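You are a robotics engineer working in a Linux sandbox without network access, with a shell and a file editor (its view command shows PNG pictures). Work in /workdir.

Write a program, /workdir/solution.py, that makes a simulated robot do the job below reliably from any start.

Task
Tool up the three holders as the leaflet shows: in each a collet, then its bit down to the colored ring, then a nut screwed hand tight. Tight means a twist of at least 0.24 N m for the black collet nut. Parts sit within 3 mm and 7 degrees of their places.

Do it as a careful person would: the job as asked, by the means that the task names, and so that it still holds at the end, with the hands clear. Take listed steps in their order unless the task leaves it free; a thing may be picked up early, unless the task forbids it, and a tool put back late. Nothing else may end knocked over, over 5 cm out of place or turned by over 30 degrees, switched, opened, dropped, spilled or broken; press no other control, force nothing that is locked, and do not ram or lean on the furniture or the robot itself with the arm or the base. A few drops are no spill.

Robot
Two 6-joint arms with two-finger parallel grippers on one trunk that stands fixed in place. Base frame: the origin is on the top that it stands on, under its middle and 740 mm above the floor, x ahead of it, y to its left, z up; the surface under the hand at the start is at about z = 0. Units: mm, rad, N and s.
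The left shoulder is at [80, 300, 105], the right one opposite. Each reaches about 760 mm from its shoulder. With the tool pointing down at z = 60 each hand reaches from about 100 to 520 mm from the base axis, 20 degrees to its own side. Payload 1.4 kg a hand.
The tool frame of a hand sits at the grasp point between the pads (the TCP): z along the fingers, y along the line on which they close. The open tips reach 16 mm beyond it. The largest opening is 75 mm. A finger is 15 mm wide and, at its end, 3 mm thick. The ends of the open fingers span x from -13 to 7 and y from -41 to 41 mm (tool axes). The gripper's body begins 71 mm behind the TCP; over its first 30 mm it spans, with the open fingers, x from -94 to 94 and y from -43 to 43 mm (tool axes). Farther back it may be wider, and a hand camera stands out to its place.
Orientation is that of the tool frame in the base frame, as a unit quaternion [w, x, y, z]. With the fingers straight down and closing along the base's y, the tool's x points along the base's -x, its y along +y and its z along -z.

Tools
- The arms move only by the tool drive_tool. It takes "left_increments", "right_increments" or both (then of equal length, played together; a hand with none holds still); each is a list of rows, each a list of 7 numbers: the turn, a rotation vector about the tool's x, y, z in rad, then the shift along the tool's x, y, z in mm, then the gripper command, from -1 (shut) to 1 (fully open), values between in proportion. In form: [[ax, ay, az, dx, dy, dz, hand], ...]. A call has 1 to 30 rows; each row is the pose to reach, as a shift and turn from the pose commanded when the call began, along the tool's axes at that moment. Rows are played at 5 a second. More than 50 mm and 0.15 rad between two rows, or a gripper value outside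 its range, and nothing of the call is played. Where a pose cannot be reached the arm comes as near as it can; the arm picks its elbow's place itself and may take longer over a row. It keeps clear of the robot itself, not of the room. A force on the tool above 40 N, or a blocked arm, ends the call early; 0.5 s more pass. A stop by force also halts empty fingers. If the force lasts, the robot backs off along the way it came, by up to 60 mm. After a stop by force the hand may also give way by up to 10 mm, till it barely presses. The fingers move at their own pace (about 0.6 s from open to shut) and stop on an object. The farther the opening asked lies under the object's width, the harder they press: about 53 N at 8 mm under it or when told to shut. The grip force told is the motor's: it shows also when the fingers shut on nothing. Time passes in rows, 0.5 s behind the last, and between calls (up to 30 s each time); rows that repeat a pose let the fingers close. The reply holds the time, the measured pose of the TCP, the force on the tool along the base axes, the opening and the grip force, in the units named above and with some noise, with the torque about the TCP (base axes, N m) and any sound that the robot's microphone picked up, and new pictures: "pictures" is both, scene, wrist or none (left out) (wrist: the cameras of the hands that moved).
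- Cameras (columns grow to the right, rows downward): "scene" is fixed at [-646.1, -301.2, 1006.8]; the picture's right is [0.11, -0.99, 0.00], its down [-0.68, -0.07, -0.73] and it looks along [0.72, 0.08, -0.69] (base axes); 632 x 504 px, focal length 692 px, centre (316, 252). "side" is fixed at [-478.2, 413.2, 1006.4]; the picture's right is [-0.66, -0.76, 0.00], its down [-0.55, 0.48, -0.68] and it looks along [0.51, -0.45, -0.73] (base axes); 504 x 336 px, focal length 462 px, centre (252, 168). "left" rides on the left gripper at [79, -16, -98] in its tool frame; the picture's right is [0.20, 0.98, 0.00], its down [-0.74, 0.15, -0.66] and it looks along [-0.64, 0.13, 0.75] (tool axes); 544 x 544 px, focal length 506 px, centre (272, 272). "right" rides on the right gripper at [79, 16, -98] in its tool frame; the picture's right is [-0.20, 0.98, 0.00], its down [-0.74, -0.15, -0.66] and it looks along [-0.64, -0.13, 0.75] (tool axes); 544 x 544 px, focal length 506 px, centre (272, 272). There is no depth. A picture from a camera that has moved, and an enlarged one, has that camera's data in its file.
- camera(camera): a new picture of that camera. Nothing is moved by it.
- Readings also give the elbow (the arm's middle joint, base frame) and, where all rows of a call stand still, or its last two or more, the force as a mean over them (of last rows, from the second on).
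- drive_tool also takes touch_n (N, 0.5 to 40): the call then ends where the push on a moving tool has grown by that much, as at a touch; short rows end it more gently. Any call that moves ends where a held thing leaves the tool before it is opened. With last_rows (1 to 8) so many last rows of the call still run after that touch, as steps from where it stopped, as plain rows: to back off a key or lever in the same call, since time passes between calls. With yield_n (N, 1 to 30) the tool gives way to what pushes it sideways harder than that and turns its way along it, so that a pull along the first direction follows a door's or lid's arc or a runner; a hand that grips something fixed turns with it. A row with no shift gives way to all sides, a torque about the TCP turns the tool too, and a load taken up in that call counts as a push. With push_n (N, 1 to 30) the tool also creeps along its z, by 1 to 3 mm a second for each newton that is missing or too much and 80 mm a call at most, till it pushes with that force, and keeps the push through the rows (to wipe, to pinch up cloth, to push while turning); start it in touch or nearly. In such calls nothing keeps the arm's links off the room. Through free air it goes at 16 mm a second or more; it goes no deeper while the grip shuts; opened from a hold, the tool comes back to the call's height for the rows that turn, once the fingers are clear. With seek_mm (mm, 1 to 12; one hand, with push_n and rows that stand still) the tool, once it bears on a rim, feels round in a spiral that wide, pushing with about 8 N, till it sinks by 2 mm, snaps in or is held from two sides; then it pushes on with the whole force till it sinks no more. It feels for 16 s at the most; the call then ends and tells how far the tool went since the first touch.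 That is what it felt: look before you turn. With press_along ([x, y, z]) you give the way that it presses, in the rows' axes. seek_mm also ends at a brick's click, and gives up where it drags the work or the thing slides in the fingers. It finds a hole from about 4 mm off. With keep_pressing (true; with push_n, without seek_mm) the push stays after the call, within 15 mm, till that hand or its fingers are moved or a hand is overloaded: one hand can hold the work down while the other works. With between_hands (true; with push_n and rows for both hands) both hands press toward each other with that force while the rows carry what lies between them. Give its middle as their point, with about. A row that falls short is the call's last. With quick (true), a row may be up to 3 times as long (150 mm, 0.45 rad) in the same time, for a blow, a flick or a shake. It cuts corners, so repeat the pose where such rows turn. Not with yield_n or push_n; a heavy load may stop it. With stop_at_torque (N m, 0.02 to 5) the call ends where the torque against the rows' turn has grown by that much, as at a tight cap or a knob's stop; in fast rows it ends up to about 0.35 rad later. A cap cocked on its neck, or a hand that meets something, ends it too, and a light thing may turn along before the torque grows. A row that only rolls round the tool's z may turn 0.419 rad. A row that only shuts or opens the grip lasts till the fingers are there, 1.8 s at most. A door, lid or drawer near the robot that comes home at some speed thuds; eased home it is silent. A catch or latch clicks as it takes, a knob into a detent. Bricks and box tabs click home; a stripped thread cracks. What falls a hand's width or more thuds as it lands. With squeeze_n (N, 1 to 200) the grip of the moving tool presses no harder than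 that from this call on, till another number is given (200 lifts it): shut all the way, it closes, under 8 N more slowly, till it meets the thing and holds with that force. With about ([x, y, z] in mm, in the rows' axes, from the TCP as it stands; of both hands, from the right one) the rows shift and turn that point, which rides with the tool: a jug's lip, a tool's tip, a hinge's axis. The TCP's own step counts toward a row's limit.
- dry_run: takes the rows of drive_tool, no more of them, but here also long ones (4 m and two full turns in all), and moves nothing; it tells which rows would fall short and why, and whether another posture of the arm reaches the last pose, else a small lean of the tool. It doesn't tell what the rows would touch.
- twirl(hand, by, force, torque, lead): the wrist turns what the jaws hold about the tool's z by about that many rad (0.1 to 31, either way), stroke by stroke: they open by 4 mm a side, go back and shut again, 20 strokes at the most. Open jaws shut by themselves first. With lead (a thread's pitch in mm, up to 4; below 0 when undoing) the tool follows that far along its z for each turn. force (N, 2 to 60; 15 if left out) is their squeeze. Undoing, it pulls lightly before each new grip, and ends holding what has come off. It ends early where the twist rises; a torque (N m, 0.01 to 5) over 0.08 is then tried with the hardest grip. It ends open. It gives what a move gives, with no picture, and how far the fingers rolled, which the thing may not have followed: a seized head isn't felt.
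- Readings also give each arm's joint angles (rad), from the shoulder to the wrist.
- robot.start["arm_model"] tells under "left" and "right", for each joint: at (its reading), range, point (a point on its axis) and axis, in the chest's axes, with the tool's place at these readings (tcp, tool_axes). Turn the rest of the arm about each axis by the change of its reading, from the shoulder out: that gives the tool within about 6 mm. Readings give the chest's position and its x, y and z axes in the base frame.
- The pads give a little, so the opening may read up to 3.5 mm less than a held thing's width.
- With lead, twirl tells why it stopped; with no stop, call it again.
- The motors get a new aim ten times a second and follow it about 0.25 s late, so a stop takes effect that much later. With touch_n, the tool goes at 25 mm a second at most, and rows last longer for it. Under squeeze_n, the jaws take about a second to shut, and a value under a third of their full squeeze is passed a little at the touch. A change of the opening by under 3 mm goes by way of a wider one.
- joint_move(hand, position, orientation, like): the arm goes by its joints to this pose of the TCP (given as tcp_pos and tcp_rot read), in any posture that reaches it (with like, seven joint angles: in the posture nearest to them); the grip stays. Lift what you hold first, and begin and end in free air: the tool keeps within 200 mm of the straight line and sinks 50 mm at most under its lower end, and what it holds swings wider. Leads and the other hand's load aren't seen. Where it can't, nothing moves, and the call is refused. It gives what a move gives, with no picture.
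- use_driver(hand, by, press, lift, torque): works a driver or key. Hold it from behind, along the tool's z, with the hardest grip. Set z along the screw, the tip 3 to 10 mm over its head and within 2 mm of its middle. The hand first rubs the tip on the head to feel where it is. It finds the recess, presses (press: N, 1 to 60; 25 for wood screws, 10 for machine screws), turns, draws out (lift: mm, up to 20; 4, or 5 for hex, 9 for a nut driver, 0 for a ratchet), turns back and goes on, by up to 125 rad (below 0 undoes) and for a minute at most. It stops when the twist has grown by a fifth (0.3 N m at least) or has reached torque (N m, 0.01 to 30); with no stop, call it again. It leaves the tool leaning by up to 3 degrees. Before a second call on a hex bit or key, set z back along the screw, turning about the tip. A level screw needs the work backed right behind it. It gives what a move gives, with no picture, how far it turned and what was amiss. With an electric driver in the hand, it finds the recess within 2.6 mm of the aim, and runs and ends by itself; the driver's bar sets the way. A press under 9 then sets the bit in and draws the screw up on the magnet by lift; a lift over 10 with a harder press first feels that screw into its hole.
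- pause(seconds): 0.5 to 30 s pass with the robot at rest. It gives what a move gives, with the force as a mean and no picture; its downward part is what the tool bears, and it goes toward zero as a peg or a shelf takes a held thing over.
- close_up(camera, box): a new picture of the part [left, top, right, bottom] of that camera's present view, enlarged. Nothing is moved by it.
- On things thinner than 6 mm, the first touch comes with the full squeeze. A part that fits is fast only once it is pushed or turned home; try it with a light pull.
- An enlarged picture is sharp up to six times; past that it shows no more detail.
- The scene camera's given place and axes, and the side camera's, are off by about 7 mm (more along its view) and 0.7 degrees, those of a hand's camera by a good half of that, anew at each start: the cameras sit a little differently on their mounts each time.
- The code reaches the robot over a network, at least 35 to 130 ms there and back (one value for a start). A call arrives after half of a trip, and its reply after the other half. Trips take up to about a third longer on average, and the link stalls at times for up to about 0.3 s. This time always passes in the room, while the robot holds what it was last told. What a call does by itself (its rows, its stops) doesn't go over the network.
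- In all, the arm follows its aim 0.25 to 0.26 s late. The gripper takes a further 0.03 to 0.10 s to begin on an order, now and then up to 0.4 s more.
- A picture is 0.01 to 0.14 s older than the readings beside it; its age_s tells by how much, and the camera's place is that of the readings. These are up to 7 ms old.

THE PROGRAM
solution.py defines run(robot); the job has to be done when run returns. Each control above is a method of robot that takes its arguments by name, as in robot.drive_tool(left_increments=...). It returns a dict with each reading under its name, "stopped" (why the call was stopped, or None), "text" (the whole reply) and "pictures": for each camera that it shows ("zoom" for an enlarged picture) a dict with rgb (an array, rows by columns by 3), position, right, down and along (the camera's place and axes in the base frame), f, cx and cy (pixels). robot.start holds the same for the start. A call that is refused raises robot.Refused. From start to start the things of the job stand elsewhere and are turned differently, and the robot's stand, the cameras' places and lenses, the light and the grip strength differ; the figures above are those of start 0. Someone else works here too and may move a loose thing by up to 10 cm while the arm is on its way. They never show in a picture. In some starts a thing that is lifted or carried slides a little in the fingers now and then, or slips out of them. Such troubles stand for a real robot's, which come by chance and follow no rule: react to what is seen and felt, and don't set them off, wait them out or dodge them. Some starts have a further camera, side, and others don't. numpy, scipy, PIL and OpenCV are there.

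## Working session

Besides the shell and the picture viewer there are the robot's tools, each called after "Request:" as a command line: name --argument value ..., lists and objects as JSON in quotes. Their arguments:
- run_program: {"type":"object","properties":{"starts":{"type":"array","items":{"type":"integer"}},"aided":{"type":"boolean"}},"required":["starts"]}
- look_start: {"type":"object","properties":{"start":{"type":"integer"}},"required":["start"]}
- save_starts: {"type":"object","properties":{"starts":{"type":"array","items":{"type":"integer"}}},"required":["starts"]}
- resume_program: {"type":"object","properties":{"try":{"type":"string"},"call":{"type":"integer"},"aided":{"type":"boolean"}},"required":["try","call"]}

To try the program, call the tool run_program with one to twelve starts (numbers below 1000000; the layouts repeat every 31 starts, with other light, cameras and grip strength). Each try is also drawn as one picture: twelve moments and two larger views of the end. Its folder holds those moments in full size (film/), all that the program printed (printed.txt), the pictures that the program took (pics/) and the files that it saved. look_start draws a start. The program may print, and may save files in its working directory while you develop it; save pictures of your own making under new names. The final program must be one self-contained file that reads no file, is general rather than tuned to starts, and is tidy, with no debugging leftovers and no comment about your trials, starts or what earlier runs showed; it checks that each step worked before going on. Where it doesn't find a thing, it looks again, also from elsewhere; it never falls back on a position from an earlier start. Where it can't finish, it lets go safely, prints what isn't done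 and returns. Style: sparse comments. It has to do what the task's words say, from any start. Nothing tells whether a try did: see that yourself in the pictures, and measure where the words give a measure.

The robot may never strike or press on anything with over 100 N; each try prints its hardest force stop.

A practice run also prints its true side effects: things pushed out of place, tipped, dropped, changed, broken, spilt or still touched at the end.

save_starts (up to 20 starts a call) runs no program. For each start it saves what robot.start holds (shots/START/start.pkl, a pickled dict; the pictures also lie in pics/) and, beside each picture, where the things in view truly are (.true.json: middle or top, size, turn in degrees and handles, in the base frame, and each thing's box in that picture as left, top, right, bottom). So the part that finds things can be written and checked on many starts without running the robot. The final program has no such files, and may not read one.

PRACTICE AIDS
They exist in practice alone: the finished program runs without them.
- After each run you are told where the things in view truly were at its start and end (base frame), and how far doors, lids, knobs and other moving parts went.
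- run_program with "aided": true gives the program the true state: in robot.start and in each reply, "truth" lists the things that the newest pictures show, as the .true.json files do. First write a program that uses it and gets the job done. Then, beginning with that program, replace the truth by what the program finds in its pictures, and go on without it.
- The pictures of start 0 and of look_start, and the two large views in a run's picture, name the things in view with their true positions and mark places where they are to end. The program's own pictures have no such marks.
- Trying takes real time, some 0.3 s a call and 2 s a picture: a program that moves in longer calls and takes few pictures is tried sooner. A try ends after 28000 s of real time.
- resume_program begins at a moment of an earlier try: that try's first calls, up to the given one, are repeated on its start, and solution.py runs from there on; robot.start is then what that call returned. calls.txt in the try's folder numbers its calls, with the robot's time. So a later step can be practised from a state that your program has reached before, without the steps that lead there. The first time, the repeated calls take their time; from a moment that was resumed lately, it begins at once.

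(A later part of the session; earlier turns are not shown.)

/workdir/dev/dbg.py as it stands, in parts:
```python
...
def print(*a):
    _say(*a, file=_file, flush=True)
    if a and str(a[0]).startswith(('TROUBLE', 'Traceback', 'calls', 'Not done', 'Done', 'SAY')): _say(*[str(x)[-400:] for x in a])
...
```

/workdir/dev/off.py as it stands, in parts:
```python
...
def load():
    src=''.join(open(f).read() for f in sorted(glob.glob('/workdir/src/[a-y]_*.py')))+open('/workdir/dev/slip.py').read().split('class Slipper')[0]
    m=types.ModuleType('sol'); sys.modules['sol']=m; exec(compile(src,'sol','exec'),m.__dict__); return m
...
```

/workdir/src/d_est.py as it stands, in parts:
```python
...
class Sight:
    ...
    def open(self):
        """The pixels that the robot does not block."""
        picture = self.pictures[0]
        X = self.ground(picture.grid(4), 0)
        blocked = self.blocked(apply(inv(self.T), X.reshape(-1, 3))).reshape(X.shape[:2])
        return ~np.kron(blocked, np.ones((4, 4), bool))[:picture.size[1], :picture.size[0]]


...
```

```bash
cd /workdir && cat src/a_geo.py src/b_fit.py
```

```text
"""Tools up three holders: a collet, then its bit, then a nut screwed hand tight."""
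import itertools
import math
from collections import namedtuple
from contextlib import suppress
from functools import cached_property, partial

import cv2
import numpy as np
from numpy.linalg import inv, norm
from scipy.sparse.csgraph import dijkstra
from scipy.spatial.transform import Rotation

UP = np.array([0., 0., 1.])
RNG = np.random.default_rng(0)


class Trouble(Exception):
    """A step did not work."""


# ---------------------------------------------------------------- geometry

def rx(a):
    c, s = math.cos(a), math.sin(a)
    return np.array([[1, 0, 0], [0, c, -s], [0, s, c]])


def ry(a):
    c, s = math.cos(a), math.sin(a)
    return np.array([[c, 0, s], [0, 1, 0], [-s, 0, c]])


def rz(a):
    c, s = math.cos(a), math.sin(a)
    return np.array([[c, -s, 0], [s, c, 0], [0, 0, 1]])


def turn(vector):
    return cv2.Rodrigues(np.asarray(vector, float))[0]


def rotvec(R):
    return Rotation.from_matrix(R).as_rotvec()


def pose(p=(0, 0, 0), R=np.eye(3)):
    T = np.eye(4)
    T[:3, :3], T[:3, 3] = R, p
    return T


def apply(T, X):
    return np.asarray(X, float) @ T[:3, :3].T + T[:3, 3]


def shifted(T, d):
    return pose(T[:3, 3] + d, T[:3, :3])


def about(centre, R):
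    return pose(centre - R @ centre, R)


def unit(v):
    return v / np.maximum(norm(v, axis=-1, keepdims=True), 1e-9)


def wrap(a):
    return (a + math.pi) % (2 * math.pi) - math.pi


def between(a, b):
    """The least rotation that takes direction a to direction b."""
    axis = np.cross(a, b)
    return turn(unit(axis) * math.atan2(norm(axis), a @ b))


def downward(yaw, tilt):
    """Fingers down, then tipped forward by tilt."""
    return rz(yaw) @ ry(math.pi - tilt)


LOW = np.array([-2.583, -1.536, 0.035, -1.536, 0.035, -2.059])
HIGH = np.array([3.019, 2.059, 3.054, 1.536, 3.107, 2.059])
LINKS = np.array([(60, 0, 105), (20, 0, 0), (0, 0, 264), (245, 0, 60), (73.95, 0, 0), (0, 0, 0)])
AXES = [2, 1, 1, 1, 2, 0]
FLANGE = pose((166.33, 0, -44), ry(math.pi / 2))


def senses(side):
    return np.array([side, 1, 1, 1, -side, side])


def chain(side, q):
    """Frames of the six joints and of the tool; side is 1 for the right arm, -1 for the left."""
    angles = np.moveaxis((q - np.array([0, 0, 1, 0, 1, 0]) * math.pi / 2) * senses(side), -1, 0)
    frames, T = [], pose((0, -300 * side, 0))
    for link, axis, c, s in zip(LINKS, AXES, np.cos(angles), np.sin(angles)):
        step = np.tile(pose(link), c.shape + (1, 1))
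        i, j = (axis + 1) % 3, (axis + 2) % 3
        step[..., i, i], step[..., i, j], step[..., j, i], step[..., j, j] = c, -s, s, c
        T = T @ step
        frames.append(T)
    return frames + [T @ FLANGE]


def forward(side, q):
    return chain(side, q)[-1]


def inverse(side, T, margin=0.03):
    R = T[:3, :3]
    w = apply(T, (-44, 0, -166.33)) - (60, -300 * side, 105)
    heading = math.atan2(w[1], w[0])
    B = rz(-heading) @ R
    pitch, swing = math.atan2(-B[2, 2], B[0, 2]), math.asin(min(1, max(-1, B[1, 2])))
    u = math.hypot(w[0], w[1]) - 73.95 * math.cos(pitch) - 20
    v = w[2] + 73.95 * math.sin(pitch)
    fore = math.hypot(245, 60)
    c = (u * u + v * v - 264 ** 2 - fore ** 2) / (2 * 264 * fore)
    if abs(c) > 0.985:
        return None
    bend = math.acos(c)
    q2 = math.atan2(u, v) - math.atan2(fore * math.sin(bend), 264 + fore * c)
    q3 = bend + math.atan2(60, 245)
    C = (ry(pitch) @ rz(swing)).T @ B @ ry(-math.pi / 2)
    q = np.array([side * heading, q2, q3, pitch - q2 - q3 + math.pi / 2,
                  math.pi / 2 - side * swing, side * math.atan2(C[2, 1], C[1, 1])])
    return q if np.all((q > LOW + margin) & (q < HIGH - margin)) else None


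def jacobian(side, q, point=None):
    F = chain(side, q)
    point = F[6][:3, 3] if point is None else point
    axes = np.array([f[:3, axis] for f, axis in zip(F, AXES)]) * senses(side)[:, None]
    return np.vstack([np.cross(axes, [point - f[:3, 3] for f in F[:6]]).T, axes.T])


# ---------------------------------------------------------------- fitting outlines to pictures

def segment(a, b, step):
    a, b = np.array(a, float), np.array(b, float)
    n = max(3, round(norm(b - a) / step))
    return np.hstack([a + (np.arange(n)[:, None] + 0.5) / n * (b - a), np.tile(unit(b - a), (n, 1))])


def from_cylinder(X, radius, bottom, top):
    out, over = np.hypot(X[..., 0], X[..., 1]) - radius, np.maximum(X[..., 2] - top, bottom - X[..., 2])
    return np.hypot(np.maximum(out, 0), np.maximum(over, 0)) + np.minimum(np.maximum(out, over), 0)


class Lathe:
    """A turned body: its section as (r, z), and which corners and walls of it show as edges."""

    def __init__(self, section, rings, walls=(), at=(0, 0, 0)):
        self.section, self.rings, self.walls = np.array(section, float), rings, walls
        self.at = np.array(at, float)
        corners = self.section + np.where(self.section[:, :1] == 0, (-1, 26), (0, 26))
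        solid = cv2.fillPoly(np.zeros((550, 150), np.uint8), [np.int32(corners * 80)], 1, shift=4)
        self.solid = cv2.erode(solid, np.ones((3, 3), np.uint8)) > 0

    def edges(self, eye):
        out = []
        for r, z in self.section[self.rings]:
            a = np.linspace(0, 2 * math.pi, int(24 + 2 * r), endpoint=False)
            c, s = np.cos(a), np.sin(a)
            out.append(np.c_[r * c, r * s, z + 0 * a, -s, c, 0 * a])
        e = eye - self.at
        for (r0, z0), (r1, z1) in (self.section[i:i + 2] for i in self.walls):
            half = math.acos(np.clip((r0 + (r1 - r0) / (z1 - z0) * (e[2] - z0)) / norm(e[:2]), -1, 1))
            for a in math.atan2(e[1], e[0]) + np.array([-half, half]):
                out.append(segment(rz(a) @ (r0, 0, z0), rz(a) @ (r1, 0, z1), 2))
        return np.vstack(out) + np.r_[self.at, 0, 0, 0]

    def holds(self, X):
        X = X - self.at
        r, z = np.hypot(X[..., 0], X[..., 1]) * 5 + 0.5, X[..., 2] * 5 + 130.5
        return self.solid[np.clip(z, 0, 549).astype(int), np.minimum(r, 149).astype(int)]

    def distance(self, X):
        r, z = self.section.T
        shoulder, X = z[r > r.max() - 0.5].max(), X - self.at
        return np.minimum(from_cylinder(X, r.max(), z.min(), shoulder),
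                          from_cylinder(X, r[z > shoulder].max(initial=0), z.min(), z.max()))


class Block:
    def __init__(self, length, width, height):
        self.half, self.height = np.array([length, width, height]) / 2, height

    def edges(self, eye):
        x, y, h = self.half
        return np.vstack([line for z in (0, 2 * h) for s in (-1, 1) for line in (
            segment((5 - x, s * y, z), (x - 5, s * y, z), 5), segment((s * x, 4 - y, z), (s * x, y - 4, z), 5))])

    def holds(self, X):
        return (abs(X - UP * self.half) < self.half - 0.15).all(-1)

    def distance(self, X):
        d = abs(X - UP * self.half) - self.half
        return norm(np.maximum(d, 0), axis=-1) + np.minimum(d.max(-1), 0)


class Wire:
    """Edges that always show, as runs of points."""

    def __init__(self, runs, step):
        self.points = np.vstack([segment(a, b, step) for run in runs for a, b in zip(run, run[1:])])

    def edges(self, eye):
        return self.points

    def holds(self, X):
        return np.zeros(X.shape[:-1], bool)


class Card(Wire):
    """The leaflet: a sheet of six panels that leans back over its foot."""

    FACE = pose((0, -96, 7), rx(-math.pi / 6))

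    def __init__(self):
        runs = [[(-210, 0, -3), (210, 0, -3), (210, 0, 297), (-210, 0, 297), (-210, 0, -3)]]
        runs += [[(-202.5, 0, v), (202.5, 0, v)] for v in (7, 135, 265)]
        runs += [[(x, 0, 7), (x, 0, 265)] for x in (-202.5, -66.5, 66.5, 202.5)]
        super().__init__([apply(self.FACE, run) for run in runs], 9)

    def holds(self, X):
        return self.distance(X) < -6

    def distance(self, X):
        x, y, z = np.moveaxis(X, -1, 0)
        section = np.maximum.reduce([-apply(inv(self.FACE), X)[..., 1], z - 265, y + z / 6 - 99, -101 - y])
        ends = abs(x) - 210
        return np.hypot(np.maximum(section, 0), np.maximum(ends, 0)) + np.minimum(np.maximum(section, ends), 0) - 4


def hidden(bodies, X, eye, reach=130):
    rays = X[:, None] + unit(eye - X)[:, None] * np.geomspace(0.4, reach, 56)[:, None]
    return np.any([body.holds(rays).any(1) for body in bodies], axis=0)


class Picture:
    def __init__(self, shot):
        self.rgb, self.f, self.centre = shot['rgb'], shot['f'], np.array([shot['cx'], shot['cy']])
        self.size = np.array(self.rgb.shape[1::-1])
        u, _, v = np.linalg.svd(np.array([shot['right'], shot['down'], shot['along']], float).T)
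        self.pose = pose(shot['position'], u @ v)

    def pixel(self, Y):
        return self.centre + self.f * Y[..., :2] / np.maximum(Y[..., 2:], 1)

    def ray(self, uv):
        xy = (np.asarray(uv) - self.centre) / self.f
        return unit(np.concatenate([xy, np.ones_like(xy[..., :1])], -1))

    def grid(self, step):
        return np.stack(np.meshgrid(*(np.arange(0, n, step) + step / 2 for n in self.size)), -1)

    def shows(self, Y, border=4):
        uv = self.pixel(Y)
        return (Y[..., 2] > 30) & ((uv > border) & (uv < self.size - border)).all(-1)

    @cached_property
    def tone(self):
        return cv2.GaussianBlur(np.sqrt(self.rgb.astype(np.float32) + 8), (0, 0), 1.0)

    @cached_property
    def gradient(self):
        gx, gy = cv2.Sobel(self.tone, -1, 1, 0) / 8, cv2.Sobel(self.tone, -1, 0, 1) / 8
        g = np.sqrt(((gx + 1j * gy) ** 2).sum(2))
        return g, np.median(abs(g))

    @cached_property
    def edge_distance(self):
        """For each of eight directions, how far it is to an edge that faces that way."""
        g, noise = self.gradient
        gx, gy = (np.int16(np.clip(part * 50 / noise, -2e4, 2e4)) for part in (g.real, g.imag))
        edge = cv2.Canny(gx, gy, 130, 220, L2gradient=True) > 0
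        facing = np.angle(g) * 8 / math.pi
        return np.array([cv2.distanceTransform(np.uint8(~edge | (abs((facing - k + 4) % 8 - 4) > 1)), cv2.DIST_L2, 3)
                         for k in range(8)])

    def nearest_edge(self, uv, normal, reach):
        """Offset along each normal to the likeliest edge, and that edge's weight from 0 to 1."""
        t = np.arange(-reach - 1, reach + 1.01, 0.5)
        profile = 0
        for k in (-1.5, 0, 1.5):
            at = np.float32(uv[:, None] + t[:, None] * normal[:, None] + k * normal[:, None, ::-1] * (1, -1) - 0.5)
            profile = profile + cv2.remap(self.tone, at, None, cv2.INTER_LINEAR, borderMode=cv2.BORDER_REPLICATE) / 3
        g = norm(profile[:, 2:] - profile[:, :-2], axis=2) / self.gradient[1]
        a, b, c, t = g[:, :-2], g[:, 1:-1], g[:, 2:], t[2:-2]
        merit = ((b >= a) & (b > c)) * np.minimum(b, 7 + 0.1 * b) * np.exp(-(t / reach) ** 2)
        i = np.arange(len(uv)), merit.argmax(1)
        offset = t[i[1]] + 0.25 * (a[i] - c[i]) / np.minimum(a[i] - 2 * b[i] + c[i], -1e-6)
        return offset, np.where(merit[i] > 0, np.clip((b[i] - 1.5) / 3, 0, 1), 0)


class Fit:
    """The pose T of bodies in a camera's frame, found from their edges.

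    spread maps six standard normal numbers to a shift and a turn about pivot, away from the guess."""

    def __init__(self, bodies, guess, pivot, spread, covered=None):
        self.bodies, self.guess, self.spread, self.covered = bodies, guess, spread, covered
        self.pivot, self.u = np.array(pivot, float), np.zeros(6)
        self.score, self.count, self.sureness = 0., 0, np.zeros((6, 6))

    @property
    def T(self):
        d = self.spread @ self.u
        return shifted(about(apply(self.guess, self.pivot), turn(d[3:])) @ self.guess, d[:3])

    @property
    def covariance(self):
        return self.spread @ inv(self.sureness / 9 + 0.01 * np.eye(6)) @ self.spread.T

    def outline(self):
        T = self.T
        eye = inv(T)[:3, 3]
        E = np.vstack([body.edges(eye) for body in self.bodies])
        E = E[~hidden(self.bodies, E[:, :3], eye)]
        return E[~self.covered(apply(T, E[:, :3]))] if self.covered and len(E) else E

    def project(self, picture, E):
        """Pixels, image normals and pixel motion per u of the points that the picture shows."""
        T = self.T
        Y = apply(T, E[:, :3])
        keep = picture.shows(Y)
        Y = Y[keep]
        uv = picture.pixel(Y)
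        normal = unit(picture.pixel(Y + 0.05 * E[keep, 3:] @ T[:3, :3].T) - uv)[:, ::-1] * (1, -1)
        moves = self.spread[:3].T + np.cross(self.spread[3:].T, (Y - apply(T, self.pivot))[:, None])
        J = picture.f / Y[:, None, 2:] * (moves[..., :2] - (Y[:, :2] / Y[:, 2:])[:, None] * moves[..., 2:])
        return uv, normal, J

    def search(self, picture, tries=3000):
        uv, normal, J = self.project(picture, self.outline())
        if len(uv) < 15:
            return self
        pick = RNG.permutation(len(uv))[:260]
        uv, J = np.float32(uv[pick].ravel()), np.float32(J[pick].transpose(1, 0, 2).reshape(6, -1))
        w, h = picture.size
        layer = np.round(np.arctan2(normal[pick, 1], normal[pick, 0]) * 8 / math.pi).astype(int) % 8 * w * h
        table = picture.edge_distance.ravel()

        def cost(U, cap):
            at = (uv + np.float32(U - self.u) @ J).astype(np.int32)
            d = table[layer + np.clip(at[:, 1::2], 0, h - 1) * w + np.clip(at[:, ::2], 0, w - 1)]
            return np.minimum(d, cap).mean(1) / cap + 0.002 * (U ** 2).sum(1)

        U = np.vstack([self.u, RNG.normal(size=(tries, 6)) * 1.3])
        U = U[np.argsort(np.concatenate([cost(part, 9) for part in np.array_split(U, 8)]))[:160]]
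        for cap, rounds in ((7, 20), (4, 30), (2.5, 30)):
            costs = cost(U, cap)
            for _ in range(rounds):
                a, b, c = (U[RNG.permutation(len(U))] for _ in range(3))
                near = norm((U[:, None] - U[np.argsort(costs)[:24]]) * norm(J, axis=1), axis=2).argmin(1)
                base = np.where(RNG.random((len(U), 1)) < 0.5, U[np.argsort(costs)[near]], c)
                trial = base + (a - b) * RNG.uniform(0, 0.9, (len(U), 1)) ** 2
                new = cost(trial, cap)
                U, costs = np.where((new < costs)[:, None], trial, U), np.minimum(new, costs)
        self.u = U[costs.argmin()]
        return self

    def refine(self, pictures, reaches=(4, 3, 2.5, 2)):
        for reach in reaches:
            E = self.outline()
            A, offset, weight = [], [], []
            for picture in pictures:
                uv, normal, J = self.project(picture, E)
                if len(uv):
                    d, w = picture.nearest_edge(uv, normal, reach)
                    A.append((J * normal[:, None]).sum(2)), offset.append(d), weight.append(w)
            if not A:
                self.score, self.count = 0., 0
                break
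            A, offset, weight = np.vstack(A), np.concatenate(offset), np.concatenate(weight)
            step = np.zeros(6)
            for scale in reach * np.array([1, 0.7, 0.5, 0.4, 0.35, 0.35]):
                w = weight / (1 + ((A @ step - offset) / scale) ** 2) ** 2
                self.sureness = A.T @ (A * w[:, None])
                step = np.linalg.solve(self.sureness + 2 * np.eye(6), A.T @ (w * offset) - 2 * self.u)
            self.u = self.u + step
            self.score, self.count = np.mean(weight * (abs(A @ step - offset) < 1.2)), len(offset)
        return self
```

```bash
cd /workdir && cat src/d_est.py dev/dbg.py dev/slip.py dev/off.py dev/show.sh /tmp/ed.py
```

```text
# ---------------------------------------------------------------- where things are

class Estimate:
    """One Kalman filter over the errors of the arms and cameras and the places of the things."""

    def __init__(self):
        self.x, self.P, self.slots = np.zeros(0), np.zeros((0, 0)), {}

    def __getitem__(self, key):
        return self.x[self.slots[key]]

    def put(self, key, mean, sigma):
        if key not in self.slots:
            self.slots[key] = np.arange(len(sigma)) + len(self.x)
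            self.x, self.P = np.pad(self.x, (0, len(sigma))), np.pad(self.P, (0, len(sigma)))
        i = self.slots[key]
        self.x[i], self.P[i], self.P[:, i] = mean, 0, 0
        self.P[i, i] = np.square(sigma)

    def slope(self, keys, function):
        value = function()
        J = np.zeros((len(value), len(self.x)))
        for i in np.concatenate([self.slots[key] for key in keys]):
            self.x[i] += 1e-5
            J[:, i] = (function() - value) / 1e-5
            self.x[i] -= 1e-5
        return value, J

    def spread(self, keys, function, noise):
        J = self.slope(keys, function)[1]
        return np.linalg.cholesky(J @ self.P @ J.T + noise)

    def correct(self, keys, miss, noise):
        """Moves the estimate so that miss() comes to zero; a surprising measurement counts for less."""
        before = self.x.copy()
        for _ in range(2):
            r, J = self.slope(keys, miss)
            r = r - J @ (self.x - before)
            S = J @ self.P @ J.T
            surprise = r @ np.linalg.solve(S + noise, r)
            K = self.P @ J.T @ inv(S + noise * max(1, surprise / 12))
            self.x = before - K @ r
        self.P = self.P - K @ J @ self.P
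        self.P = (self.P + self.P.T) / 2


def difference(A, B, pivot):
    return np.r_[apply(A, pivot) - apply(B, pivot), rotvec(A[:3, :3] @ B[:3, :3].T)]


class Thing:
    """Something on the table; rest is how it lies there."""

    def __init__(self, estimate, bodies, place, rest=np.eye(4), sigma=60):
        self.estimate, self.bodies, self.rest = estimate, list(bodies), rest
        self.seen_by, self.under = set(), []
        self.slack = np.diag(np.square(np.repeat([0.8, 0.004] if abs(rest[2, 2]) > 0.9 else [1.5, 0.05], 3)))
        estimate.put(self, place, (sigma, sigma, 0.2))

    @property
    def T(self):
        x, y, yaw = self.estimate[self]
        return pose((x, y, 0), rz(yaw)) @ self.rest


class Part:
    """A collet, bit or nut. It rests on a support, which may be a thing of its own, or it is in a hand."""

    def __init__(self, kind):
        self.kind, self.shape = kind, kind.body()
        self.support = self.body = self.in_hand = self.tilt = self.gripped = None
        self.failures = 0
        self.middle = UP * (kind.foot + kind.top) / 2

    def put(self, support, at=(0, 0, 0)):
        self.lift()
        self.support, self.body = support, self.kind.body(at)
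        support.bodies.append(self.body)
        return self

    def lift(self):
        if self.support:
            self.support.bodies.remove(self.body)
        self.support = self.body = None

    @property
    def T(self):
        return self.support.T @ pose(self.body.at)

    @property
    def column(self):
        """Its body and those that it rests on."""
        return self.support.under + [body for body in self.support.bodies
                                     if isinstance(body, Block) or norm((body.at - self.body.at)[:2]) < 1]

    @property
    def p(self):
        return apply(self.T, self.middle)


class Sight:
    """The pictures taken from one place by one camera."""

    def __init__(self, owner, shot, locate, blocked):
        self.owner, self.pictures, self.locate, self.blocked = owner, [Picture(shot)], locate, blocked
        self.bench = owner.bench

    @property
    def T(self):
        return self.locate()

    def close_up(self, points, least):
        wide = self.pictures[0]
        uv = self.pixel(points)
        half = min(max(np.ptp(uv, axis=0).max() / 2, least), 200) * wide.size / wide.size.min()
        middle = np.clip((uv.min(0) + uv.max(0)) / 2, half, wide.size - half)
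        box = [int(v) for v in np.r_[middle - half, middle + half]]
        return self.bench.robot.close_up(camera=self.owner.name, box=box)['pictures']['zoom']

    def zoom(self, points, least=60):
        """Adds a close-up of the given points."""
        self.pictures.append(Picture(self.close_up(points, least)))

    def closer(self, points, least=42):
        return Sight(self.owner, self.close_up(points, least), self.locate, self.blocked)

    def pixel(self, X):
        return self.pictures[0].pixel(apply(inv(self.T), X))

    def ground(self, uv, height):
        T = self.T
        ray = self.pictures[0].ray(uv) @ T[:3, :3].T
        return T[:3, 3] + ray * (height - T[2, 3]) / np.minimum(ray[..., 2:], -0.05)

    def covered(self, X, but=None):
        T = self.T
        return self.blocked(apply(inv(T), X)) | self.bench.hides(X, T[:3, 3], but)

    def sees(self, X, but=None, border=8):
        X = np.atleast_2d(X)
        return self.pictures[0].shows(apply(inv(self.T), X), border) & ~self.covered(X, but)

    def cover(self, but):
        return lambda Y: self.covered(apply(self.T, Y), but)

    def fit(self, bodies, guess, pivot, spread, covered):
        size = abs(spread[:3]).sum(1).max()
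        fit = Fit(bodies, guess, pivot, spread, covered).search(self.pictures[0], 20000 if size > 8 else 3000)
        if size > 8:
            narrow = np.minimum(norm(spread, axis=1), (2, 2, 3, 0.02, 0.02, 0.02))
            second = Fit(bodies, fit.T, pivot, np.diag(narrow), covered).search(self.pictures[0])
            fit.u = np.linalg.solve(spread, difference(second.T, guess, pivot))
        fit.refine(self.pictures[:1])
        return fit.refine(self.pictures, (6, 4, 3, 2, 2)) if len(self.pictures) > 1 else fit

    def fit_near(self, bodies, T, pivot, sigma, but=None):
        """Fits bodies near a pose in the room; sigma is the leeway in its shifts and turns."""
        into = inv(self.T)
        spread = np.kron(np.eye(2), into[:3, :3]) @ np.diag(sigma)
        return self.fit(bodies, into @ T, pivot, spread, self.cover(but))

    def accept(self, thing, fit):
        thing.seen_by.add(self.owner)
        self.bench.estimate.correct((self.owner, thing), lambda: difference(inv(self.T) @ thing.T, fit.T, fit.pivot),
                                    fit.covariance + thing.slack)

    def find(self, thing, pivot, least=0.55):
        """Fits a thing where it is expected; gives its pose as this sight shows it, or None."""
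        guess = inv(self.T) @ thing.T
        spread = self.bench.estimate.spread((self.owner, thing), lambda: difference(inv(self.T) @ thing.T, guess, pivot),
                                            thing.slack * 2)
        fit = self.fit(thing.bodies, guess, pivot, spread, self.cover(thing))
        if fit.score < least or fit.count < 50:
            return None
        self.accept(thing, fit)
        return self.T @ fit.T

    @cached_property
    def colours(self):
        """Log colours of the picture, relative to the table's."""
        picture = self.pictures[0]
        logs = np.log(cv2.GaussianBlur(picture.rgb.astype(np.float32), (0, 0), 0.8) + 10)
        sample = logs[::4, ::4][self.open[::4, ::4] & on_bench(self.ground(picture.grid(4), 0))]
        sample = sample if len(sample) > 200 else logs[::4, ::4].reshape(-1, 3)
        blueness = sample[:, 2] - sample[:, 0]
        return logs - np.median(sample[blueness >= np.percentile(blueness, 75)], axis=0)

    @cached_property
    def open(self):
        """The pixels that the robot does not block."""
        picture = self.pictures[0]
        X = self.ground(picture.grid(4), 0)
        blocked = self.blocked(apply(inv(self.T), X.reshape(-1, 3))).reshape(X.shape[:2])
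        return ~np.kron(blocked, np.ones((4, 4), bool))[:picture.size[1], :picture.size[0]]


def on_bench(X):
    return (X[..., 0] > -120) & (np.hypot(X[..., 0] - 60, X[..., 1] + 150) < 900) & (X[..., 1] < 520)


def behind_spheres(X, eye, spheres):
    way, centres = unit(X - eye), spheres[:, :3] - eye
    along = np.clip(way @ centres.T, 0, norm(X - eye, axis=1)[:, None])
    return ((centres ** 2).sum(1) - 2 * along * (way @ centres.T) + along ** 2 < (0.85 * spheres[:, 3]) ** 2).any(1)


class Camera:
    """A camera that stands in the room."""

    def __init__(self, bench, name):
        self.bench, self.name = bench, name
        bench.estimate.put(self, 0, (7, 7, 10, 0.009, 0.009, 0.009))

    def sight(self, shot=None):
        shot = shot or self.bench.robot.camera(camera=self.name)['pictures'][self.name]
        told, spheres = Picture(shot).pose, np.vstack([MAST] + [arm.outline() for arm in self.bench.arms])

        def locate():
            e = self.bench.estimate[self]
            return told @ pose(e[:3], turn(e[3:]))

        return Sight(self, shot, locate, lambda Y: behind_spheres(apply(locate(), Y), told[:3, 3], spheres))


# ================================================================ practice-only logging
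import pickle, time as _time, traceback
np.set_printoptions(precision=2, suppress=True, linewidth=200)
LOG = []
_say = print
_file = open('log.txt', 'w')
def print(*a):
    _say(*a, file=_file, flush=True)
    if a and str(a[0]).startswith(('TROUBLE', 'Traceback', 'calls', 'Not done', 'Done', 'SAY')): _say(*[str(x)[-400:] for x in a])
NOTES = []


def overlay(pic, fits, label=''):
    im = (255 * (pic.rgb / 255.) ** .75).astype(np.uint8)
    for F in fits:
        uv, n, _ = F.project(pic, F.outline())
        if not len(uv): continue
        d, w = pic.nearest_edge(uv, n, 2)
        for p, g in zip(uv, (abs(d) < 1.2) & (w > .3)):
            cv2.circle(im, tuple(np.round((p - .5) * 16).astype(int)), 13, (0, 255, 0) if g else (255, 0, 255), -1, cv2.LINE_AA, 4)
    cv2.putText(im, label, (5, 30), 0, .5, (255, 255, 0)); return im


class Spy:
    def __init__(s, robot):
        s._r, s.start, s.Refused, s.n, s.t = robot, robot.start, robot.Refused, 0, 0.

    def __getattr__(s, name):
        def call(**kw):
            s.n += 1
            try:
                r = getattr(s._r, name)(**kw)
            except s.Refused as e:
                print('  REFUSED', s.n, name, e); raise
            s.t = r.get('time', s.t)
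            LOG.append((s.n, name, kw, {k: v for k, v in r.items() if k != 'pictures'}))
            if r.get('truth') and name != 'close_up':
                odd = [f"{t['name'][:9]}{[round(v) for v in t['centre']]}y{t['yaw']:.0f}t{t['tilt']:.0f}" for t in (r['truth'] if isinstance(r['truth'], list) else []) if isinstance(t, dict) and t.get('tilt', 0) > 5 and t['centre'][2] < 70]
                if odd: print('      TRUTH', s.n, *odd)
            extra = [l for l in r['text'].split('\n') if l and not l.startswith(('time', 'left_', 'right_', 'chest'))]
            if name not in ('dry_run', 'camera', 'close_up') and (r['stopped'] or any('picture' not in l.lower() and 'stops so far' not in l and 'joints allow' not in l and 'its own' not in l for l in extra)): print('  !!', s.n, name, r['stopped'] or [l for l in extra if 'joints allow' not in l])
            return r
        return call


_fit = Sight.fit
def _logged_fit(self, bodies, guess, pivot, spread, covered):
    F = _fit(self, bodies, guess, pivot, spread, covered)
    n = self.bench.robot.n; k = len(NOTES); NOTES.append(0)
    d = difference(F.T, guess, pivot)
    print(f'   fit#{k} call {n} nb={len(bodies)} score {F.score:.2f} n {F.count} moved', d[:3], np.degrees(d[3:]), '|u| %.1f' % norm(F.u))
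    cv2.imwrite(f'fit{k:03d}_{n:03d}.jpg', np.hstack([overlay(p, [F], f'#{k} call {n} {F.score:.2f}') for p in self.pictures])[..., ::-1], [1, 85])
    return F
Sight.fit = _logged_fit
_run = run
def run(robot):
    spy = Spy(robot)
    try:
        _run(spy)
    except Exception:
        print(traceback.format_exc())
    finally:
        print('calls', spy.n, 'time', spy.t)
        pickle.dump(LOG, open('log.pkl', 'wb'))

_depth = [0]
def _trace(cls, name):
    f = getattr(cls, name)
    def g(self, *a, **k):
        r = self.robot
        print('  ' * _depth[0] + f'> {name} call {r.n} t {r.t:.0f}'); _depth[0] += 1
        try: return f(self, *a, **k)
        finally: _depth[0] -= 1
    setattr(cls, name, g)
for _n in 'park look_at pick insert release set_down survey screw drag recover put_aside'.split(): _trace(Job, _n)
_settle = Arm.settle
def _logged_settle(self, goal, point, *a, **k):
    n = self.robot.n; m0 = apply(self.tool, point) - apply(goal, point); ok = _settle(self, goal, point, *a, **k)
    print('      settle', ok, self.robot.n - n, m0, '->', apply(self.tool, point) - apply(goal, point)); return ok
Arm.settle = _logged_settle
_glide = Arm.glide
def _logged_glide(self, goal, *a, **k):
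    r = _glide(self, goal, *a, **k); print('      glide', self.robot.n, goal[:3, 3], 'err', self.tool[:3, 3] - goal[:3, 3], 'F', self.force, 'gap', self.gap); return r
Arm.glide = _logged_glide
_inspect = Arm.inspect
def _logged_inspect(self, sight):
    _inspect(self, sight); H = self.held.in_hand; print('      in hand', apply(H, UP * (self.held.kind.low + 5)), 'axis', H[:3, 2])
Arm.inspect = _logged_inspect
_follow = Arm.follow
FOLLOWS = []
def _logged_follow(self, way, *a, **k):
    q0 = self.q; r = _follow(self, way, *a, **k); LOG.append((-1, 'follow', dict(q0=q0, way=np.array(way), q=self.q, k=k, F=self.force), {'stopped': r})); return r
Arm.follow = _logged_follow


# ================================================================ practice-only: lets go of each part once on its way
import random, pickle as _pk, io as _io, os as _os
_rnd = random.Random()
FUSE = (3, 30)
SHARED = dict(enumerate([COLLET, NUT, *BITS.values(), *RACK, *STAND, TRAY]))


def freeze(job, path):
    class P(_pk.Pickler):
        def persistent_id(s, o):
            if o is job.robot: return 'robot'
            if isinstance(o, type) and globals().get(o.__name__) is o and o.__module__ == Job.__module__: return 'class:' + o.__name__
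            return next((f'shared:{k}' for k, v in SHARED.items() if v is o), None)
    P(open(path, 'wb')).dump(job)


def thaw(robot, path):
    class U(_pk.Unpickler):
        def persistent_load(s, k):
            return robot if k == 'robot' else globals()[k[6:]] if k[0] == 'c' else SHARED[int(k[7:])]
    return U(open(path, 'rb')).load()


class Slipper:
    def __init__(s, arm): s.arm = arm
    def __getattr__(s, n): return getattr(s.arm.bench.robot, n)
    def drive_tool(s, **kw):
        arm, robot = s.arm, s.arm.bench.robot
        key = arm.name + '_increments'; rows = kw[key]; job = arm.bench
        if arm.held and job.fuse is not None:
            if len(rows) > job.fuse:
                k, job.fuse = job.fuse, None
                rows = [list(r) for r in rows[:k + 3]]
                for r in rows[k:]: r[6] = (arm.held.kind.width + 6) / 37.5 - 1
                robot.drive_tool(**{key: (rows + [rows[-1]])[:30]})
                reply = dict(robot.drive_tool(**{key: [[0, 0, 0, 0, 0, 0, -1]] * 3}))
                reply['stopped'] = 'the held thing left the tool'
                print('SAY dropped', arm.held.kind.name, 'call', robot.n)
                job.just_dropped = True
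                return reply
            job.fuse -= len(rows)
        return robot.drive_tool(**kw)


_complete, _recover = Job.complete, Job.recover
def _dropping_complete(self, kind, x, finished):
    self.fuse, self.task = _rnd.randint(*FUSE) if kind.foot or _rnd.random() < 0.5 else None, (kind, x)
    self.fallen.clear()
    for arm in self.arms: arm.robot = Slipper(arm)
    n = self.robot.n
    _complete(self, kind, x, finished)
    print('SAY', 'OK' if finished() else 'FAILED', kind.name, x, 'calls', self.robot.n - n)
def _freezing_recover(self, x):
    if self.__dict__.pop('just_dropped', False):
        for arm in self.arms: arm.robot = self.robot
        freeze(self, f'job{self.robot.n}.pkl')
    _recover(self, x)
Job.complete, Job.recover = _dropping_complete, _freezing_recover
Job.screw = lambda self, x: self.tight.add(x)
Job.look_over = lambda self: None
"""Offline: thaw a frozen job from a drop test."""
import glob, json, pickle, sys, types, numpy as np
from PIL import Image
np.set_printoptions(precision=2, suppress=True, linewidth=200)
def load():
    src=''.join(open(f).read() for f in sorted(glob.glob('/workdir/src/[a-y]_*.py')))+open('/workdir/dev/slip.py').read().split('class Slipper')[0]
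    m=types.ModuleType('sol'); sys.modules['sol']=m; exec(compile(src,'sol','exec'),m.__dict__); return m
def shot(run,name):
    d=json.load(open(f'/workdir/runs/{run}/pics/{name}.json')); d['rgb']=np.array(Image.open(f'/workdir/runs/{run}/pics/{name}.png').convert('RGB')); return d
def reply(run,n):
    return next(l[3] for l in pickle.load(open(f'/workdir/runs/{run}/log.pkl','rb')) if l[0]==n)
#!/bin/bash
# usage: show.sh run from_call to_call  (condensed log)
python3 - "$@" <<'P'
import re,sys
run,a,b=sys.argv[1],int(sys.argv[2]),int(sys.argv[3]); mode=sys.argv[4] if len(sys.argv)>4 else ''
n=0; last=''; fits=[]
def flush():
    global fits
    if fits:
        best=max(fits,key=lambda l: float(re.search(r'score (\S+)',l)[1]))
        if 'f' in mode or len(fits)>3: print(f'   [{len(fits)} fits]',re.sub(r'\s+',' ',best)[:110])
    fits=[]
for l in open(f'/workdir/runs/{run}/log.txt'):
    l=l.rstrip()
    m=re.search(r'(?:call|glide|TRUTH|!!) (\d+)',l)
    if m: n=int(m[1])
    if not a<=n<=b: continue
    if 'fit#' in l:
        if 'F' in mode: print(re.sub(r'\s+',' ',l)[:120])
        else: fits.append(l)
        continue
    flush()
    if 'TRUTH' in l:
        t=l.split(None,2)[2]
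        if t==last: continue
        last=t
    if ('glide' in l or 'settle' in l) and 'g' not in mode: continue
    if l.startswith(' ['): continue
    print(re.sub(r' +',' ',l)[:170])
P
def sub(f,a,b,n=1):
    f='/workdir/src/'+f if '/' not in f else f
    s=open(f).read(); assert s.count(a)==n,(f,a,s.count(a)); open(f,'w').write(s.replace(a,b))
def block(f,a,b,new):
    f='/workdir/src/'+f if '/' not in f else f
    s=open(f).read(); assert s.count(a)==1,(a,s.count(a)); i=s.index(a); j=s.index(b,i) if b else len(s); open(f,'w').write(s[:i]+new+s[j:])
C,D,E_,F,G,H='c_things.py d_est.py e_arm.py f_bench.py g_plan.py h_job.py'.split()
```

```bash
cd /workdir && python3 - <<'E'
import pickle,glob,numpy as np
rows=[]
for f in sorted(glob.glob('runs/02[2356]_*/log.pkl')):
    L=[l for l in pickle.load(open(f,'rb')) if l[0]>0 and l[1]=='drive_tool']
    last={}
    for i,(n,name,kw,r) in enumerate(L):
        for h in ('left','right'):
            k=h+'_increments'
            if k in kw:
                g=kw[k][-1][6]
                if g==-1 and last.get(h,1)>-1 and len(kw[k])==2:
                    nx=L[i+1][3] if i+1<len(L) else r
                    rows.append((r[h+'_finger_force'],r[h+'_finger_gap'],nx[h+'_finger_gap'],nx[h+'_finger_force'],(last.get(h,1)+1)*37.5,f[5:-8],n, r['time']-L[i-1][3]['time']))
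                last[h]=g
rows.sort()
print(len(rows))
for r in rows[:25]: print(r)
print(rows[-1], np.percentile([r[0] for r in rows],[1,5,25,50,75,95]))
E
```

```text
897
(36.3, 0.0, 0.0, 36.5, 75.0, '022_start43', 410, 1.0)
(38.2, 0.0, 0.0, 38.7, 34.5, '025_start17', 122, 1.0)
(38.3, 0.0, 0.0, 38.9, 26.0, '025_start17', 466, 1.1000000000000227)
(38.5, 0.0, 0.0, 38.4, 34.5, '025_start17', 134, 1.0)
(38.7, 0.0, 0.0, 39.7, 34.5, '025_start24', 112, 1.0)
(39.4, 0.0, 15.8, 0.1, 19.0, '026_start22', 536, 0.900000000000091)
(39.5, 0.0, 0.0, 39.1, 75.0, '022_start39', 300, 1.1000000000000227)
(40.0, 0.0, 15.8, 0.1, 19.0, '026_start22', 317, 0.8999999999999773)
(40.8, 0.0, 16.1, 0.1, 19.0, '026_start0', 201, 1.0)
(41.0, 0.0, 0.0, 41.4, 75.0, '022_start43', 420, 1.0)
(41.0, 0.0, 15.8, 0.0, 26.0, '026_start22', 431, 1.0)
(41.4, 0.0, 16.1, 0.0, 19.0, '026_start0', 158, 1.0)
(43.7, 0.0, 15.8, 0.1, 26.0, '026_start22', 469, 0.8999999999999773)
(44.2, 0.0, 15.8, 0.0, 26.0, '026_start22', 392, 1.0)
(44.2, 0.0, 16.2, 0.5, 19.0, '026_start22', 355, 1.5)
(45.2, 0.0, 15.8, 0.0, 19.0, '026_start22', 279, 1.0)
(45.2, 0.0, 16.0, 0.1, 31.200000000000003, '026_start16', 304, 1.3999999999999773)
(45.5, 0.0, 15.8, 0.2, 19.0, '026_start22', 243, 1.0)
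(49.2, 34.0, 34.0, 49.8, 54.0, '023_start17', 202, 1.599999999999966)
(49.3, 33.8, 33.7, 48.8, 54.0, '023_start17', 342, 1.6000000000000227)
(49.3, 34.2, 34.2, 49.2, 54.0, '023_start28', 185, 1.5)
(49.3, 34.2, 34.2, 49.7, 54.0, '023_start28', 259, 0.8999999999999773)
(49.4, 34.0, 34.0, 50.1, 54.0, '023_start17', 338, 1.5)
(49.4, 34.1, 34.1, 49.7, 54.0, '023_start28', 172, 1.400000000000034)
(49.4, 34.2, 34.0, 49.3, 54.0, '023_start17', 190, 1.5)
(60.8, 34.2, 34.2, 59.4, 54.0, '023_start26', 344, 1.5) [40.992 49.8   51.    53.3   58.8   59.4  ]
```

```bash
cd /workdir && dev/show.sh 026_start22 166 180 g; python3 - <<'E'
import pickle
for l in pickle.load(open('/workdir/runs/026_start22/log.pkl','rb')):
    if 170<=l[0]<=176:
        r=l[3]; print(l[0],l[1],{k:(len(v),v[-1][6]) if 'incr' in k else v for k,v in l[2].items()},r.get('time'),r.get('right_finger_gap'),r.get('right_finger_force'),r.get('left_finger_gap'),r.get('stopped'))
        if l[0]==173: print(r['text'])
E
```

```text
heights [np.float64(88.99001030501049)] 86.5 90.0
SAY OK blue bit -85 calls 72
PLAN green bit 0 1.411346366174739 [219.77 -28.66 32.9 ] right [ 8. -180. 12.] None
> pick call 166 t 276
 glide 168 [216.75 -26.79 72.04] err [-2.18 -0.75 0.19] F [ 0.1 -0.3 -0.2] gap 31.4
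 glide 169 [220.09 -26.36 55.39] err [-1.08 -0.43 -0.78] F [ 0.3 0.2 -0.4] gap 31.4
 settle True 0 [-1.15 -0.49 -0.78] -> [-1.15 -0.49 -0.78]
 settle True 2 [-1.76 0.07 2.59] -> [-0.07 -0.09 -1.05]
TROUBLE the fingers missed the green bit
> recover call 173 t 292
 glide 175 [218.16 -27.49 62.94] err [ 0.63 0.27 -0.75] F [ 0.8 -0.2 -0.3] gap 44.9
PLAN green bit 0 1.4714178655416459 [219.74 -28.73 32.9 ] right [ 8. -180. 24.] None
> pick call 175 t 295
 glide 178 [216.76 -26.12 72.03] err [-0.85 -0.84 -0.68] F [1. 1.3 0.5] gap 30.7
 glide 179 [219.86 -26.04 55.56] err [-0.85 -1.07 -0.36] F [1.6 2.7 1.3] gap 30.7
 settle True 0 [-0.87 -1.17 -0.35] -> [-0.87 -1.17 -0.35]
 settle True 4 [-1.09 -0.81 1.98] -> [-0.67 0.69 1. ]
170 drive_tool {'right_increments': (6, -0.16799999999999993)} 288.9 31.4 0.1 74.9 None
171 drive_tool {'right_increments': (2, -0.16799999999999993)} 290.1 31.4 0.1 74.9 None
172 drive_tool {'right_increments': (4, -0.16799999999999993)} 291.4 31.4 0.0 74.9 None
173 drive_tool {'right_increments': (2, -1.0)} 292.4 28.7 59.1 74.9 None
time: 292.4
left_tcp_pos: [171.6, 375.6, 169.4]
left_tcp_rot: [0.141, -0.289, 0.946, 0.043]
left_force: [-0.4, -0.2, -0.2]
left_moment: [0.0, 0.03, -0.01]
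left_finger_gap: 74.9
left_finger_force: 0.1
left_joint angles: [-0.595, -0.599, 0.0, 2.049, 1.398, 1.571, -0.002]
left_elbow: [-47.1, 227.9, 323.0]
right_tcp_pos: [215.4, -4.9, 49.9]
right_tcp_rot: [0.087, 0.35, 0.932, 0.024]
right_force: [0.3, -0.5, 1.0]
right_moment: [-0.29, 0.28, 0.04]
right_finger_gap: 28.7
right_finger_force: 59.1
right_joint angles: [1.038, 0.169, 0.0, 1.929, 0.965, 1.733, 1.751]
right_elbow: [93.2, -244.1, 365.1]
right joints allow a turn about the tool's z of: [0.175, -4.014]
chest position: [0.1, 0.1, 105.0]
chest axes: [[1.0, 0.0, 0.0], [0.0, 1.0, 0.0], [0.0, 0.0, 1.0]]
174 drive_tool {'right_increments': (2, 0.19200000000000017)} 293.4 44.9 0.1 74.9 None
175 drive_tool {'right_increments': (6, 0.19200000000000017)} 295.1 44.9 0.0 74.9 None
176 drive_tool {'right_increments': (6, 0.19200000000000017)} 297.6 44.9 0.0 74.9 None
```

```bash
cd /workdir && grep -h TROUBLE runs/02[0-3]_*/log.txt | sort | uniq -c | sort -rn; grep -l "not where it was" runs/0[12]*/log.txt | tr '\n' ' '; ls runs/023_start17 | grep -v fit | head; cat runs/023_start17/printed.txt | tail -5
```

```text
      6 TROUBLE the nut is not where it was
      2 TROUBLE the collet is not where it was
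      1 TROUBLE the nut has slipped out
      1 TROUBLE the collet lies otherwise than it seemed to
      1 TROUBLE the arm fell short
runs/017_start14/log.txt runs/017_start3/log.txt runs/017_start7/log.txt runs/018_start18/log.txt runs/018_start8/log.txt runs/022_start16/log.txt runs/022_start27/log.txt runs/022_start29/log.txt runs/023_start24/log.txt runs/023_start26/log.txt runs/023_start33/log.txt runs/025_start17/log.txt runs/025_start20/log.txt runs/025_start24/log.txt runs/025_start28/log.txt runs/026_start16/log.txt runs/026_start22/log.txt runs/026_start33/log.txt runs/026_start6/log.txt calls.txt
film
film.png
log.pkl
log.txt
pics
printed.txt
solution.py
calls 375 time 859.4
```

```bash
cd /workdir && dev/show.sh 026_start22 205 330 | head -120
```

```text
 TRUTH 205 green san[372, -172, 6]y32t90
> look_at call 205 t 346
PLAN green bit 0 inf [ 366.66 -171.87 6. ] right [ 0. 0. -12.] None
> drag call 206 t 355
TROUBLE the green bit is out of reach
> recover call 206 t 355
> look_at call 207 t 358
PLAN green bit 0 inf [ 367.02 -172.25 6. ] right [ 0. 0. 36.] None
> drag call 208 t 365
TROUBLE the green bit is out of reach
> recover call 208 t 365
> look_at call 209 t 368
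PLAN green bit 0 inf [ 366.85 -172.16 6. ] right [ 0. 0. 72.] None
> drag call 210 t 370
TROUBLE the green bit is out of reach
> recover call 210 t 370
PLAN green bit 0 18.18774539094122 [ 366.85 -172.16 6. ] right [90. 11.46 0. ] [[ -0. 0.32 -0.95 165. ]
> pick call 211 t 373
TROUBLE the fingers missed the green bit
> recover call 243 t 427
> look_at call 245 t 430
   [15 fits]  fit#186 call 246 nb=1 score 0.94 n 168 moved [-0.78 -0.82 0.53] [0. 0.01 0.01] |u| 1.1
PLAN green bit 0 16.94674928499376 [ 367.78 -173.35 6. ] right [66. 0. 24.] None
> pick call 247 t 433
TROUBLE the fingers missed the green bit
> recover call 279 t 488
> look_at call 281 t 491
   [15 fits]  fit#203 call 283 nb=1 score 0.91 n 176 moved [-0.37 0.25 0.58] [-0.01 -0. -0. ] |u| 0.6
PLAN green bit 0 15.748223018061486 [ 366.29 -172.56 6. ] right [66. 0. 12.] None
> pick call 284 t 503
TROUBLE the fingers missed the green bit
> recover call 317 t 566
> look_at call 319 t 569
   [14 fits]  fit#220 call 321 nb=1 score 0.91 n 166 moved [-0.18 0.25 0.85] [ 0.03 -0.05 -0.02] |u| 0.8
PLAN green bit 0 16.175123231705946 [ 367.32 -172.89 6. ] right [74. 0. 24.] None
> pick call 322 t 578
```

```bash
cd /workdir && cp -r src old/src_v4 && grep -n "standing\|upturned\|lying\|vacant\|\.middle" src/*.py | grep -v '"""'
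```

```text
src/c_things.py:48:def standing(kind):
src/c_things.py:52:def upturned(kind):
src/c_things.py:56:def lying(kind):
src/d_est.py:74:        self.middle = UP * (kind.foot + kind.top) / 2
src/d_est.py:99:        return apply(self.T, self.middle)
src/f_bench.py:162:    def vacant(self, X, margin, but=None):
src/f_bench.py:285:        guesses = [] if kind.foot else [(standing(kind), 0, 0.015, 0.001)]
src/f_bench.py:287:            guesses += [] if kind.foot else [(upturned(kind), 0, 0.015, 0.001)]
src/f_bench.py:288:            guesses += [(lying(kind), yaw, 0.04, 0.15) for yaw in np.arange(12) * math.pi / 6]
src/f_bench.py:294:            T = shifted(T, (X - apply(T, part.middle)) * (1, 1, 0))
src/f_bench.py:295:            fits.append((near.fit_near([part.shape], T, part.middle, (4, 4, 4, lean, lean, spin)), rest))
src/f_bench.py:299:        X = apply(near.T @ fit.T, part.middle)
src/f_bench.py:333:                sight.find(part.support, part.middle)
src/g_plan.py:155:                   if arm.bench.vacant(part.p + np.linspace(0.3, 1, 6)[:, None] * pull, 26, part.support).all()]
src/h_job.py:90:        T = sight.find(part.support, part.body.at + part.middle)
src/h_job.py:96:        return shifted(part.T, apply(T, part.body.at + part.middle) - part.p)
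src/h_job.py:154:        X = X[(norm(X[:, None] - CELLS[~self.bare], axis=2).min(1) > 40) & self.vacant(X, 55)]
src/h_job.py:165:            rests = [standing] * (not kind.foot) + [lying] * 3 * any(part.T[2, 2] < 0.9 or kind.foot for part in parts)
src/h_job.py:224:        hover, start, end = (shifted(G, apply(T, part.middle) - planned) for G in poses)
src/h_job.py:275:        options = [(table_stance(arm, part.tilt, part.kind, T), T) for T in self.spots(part.kind, (standing, lying), 25)]
```

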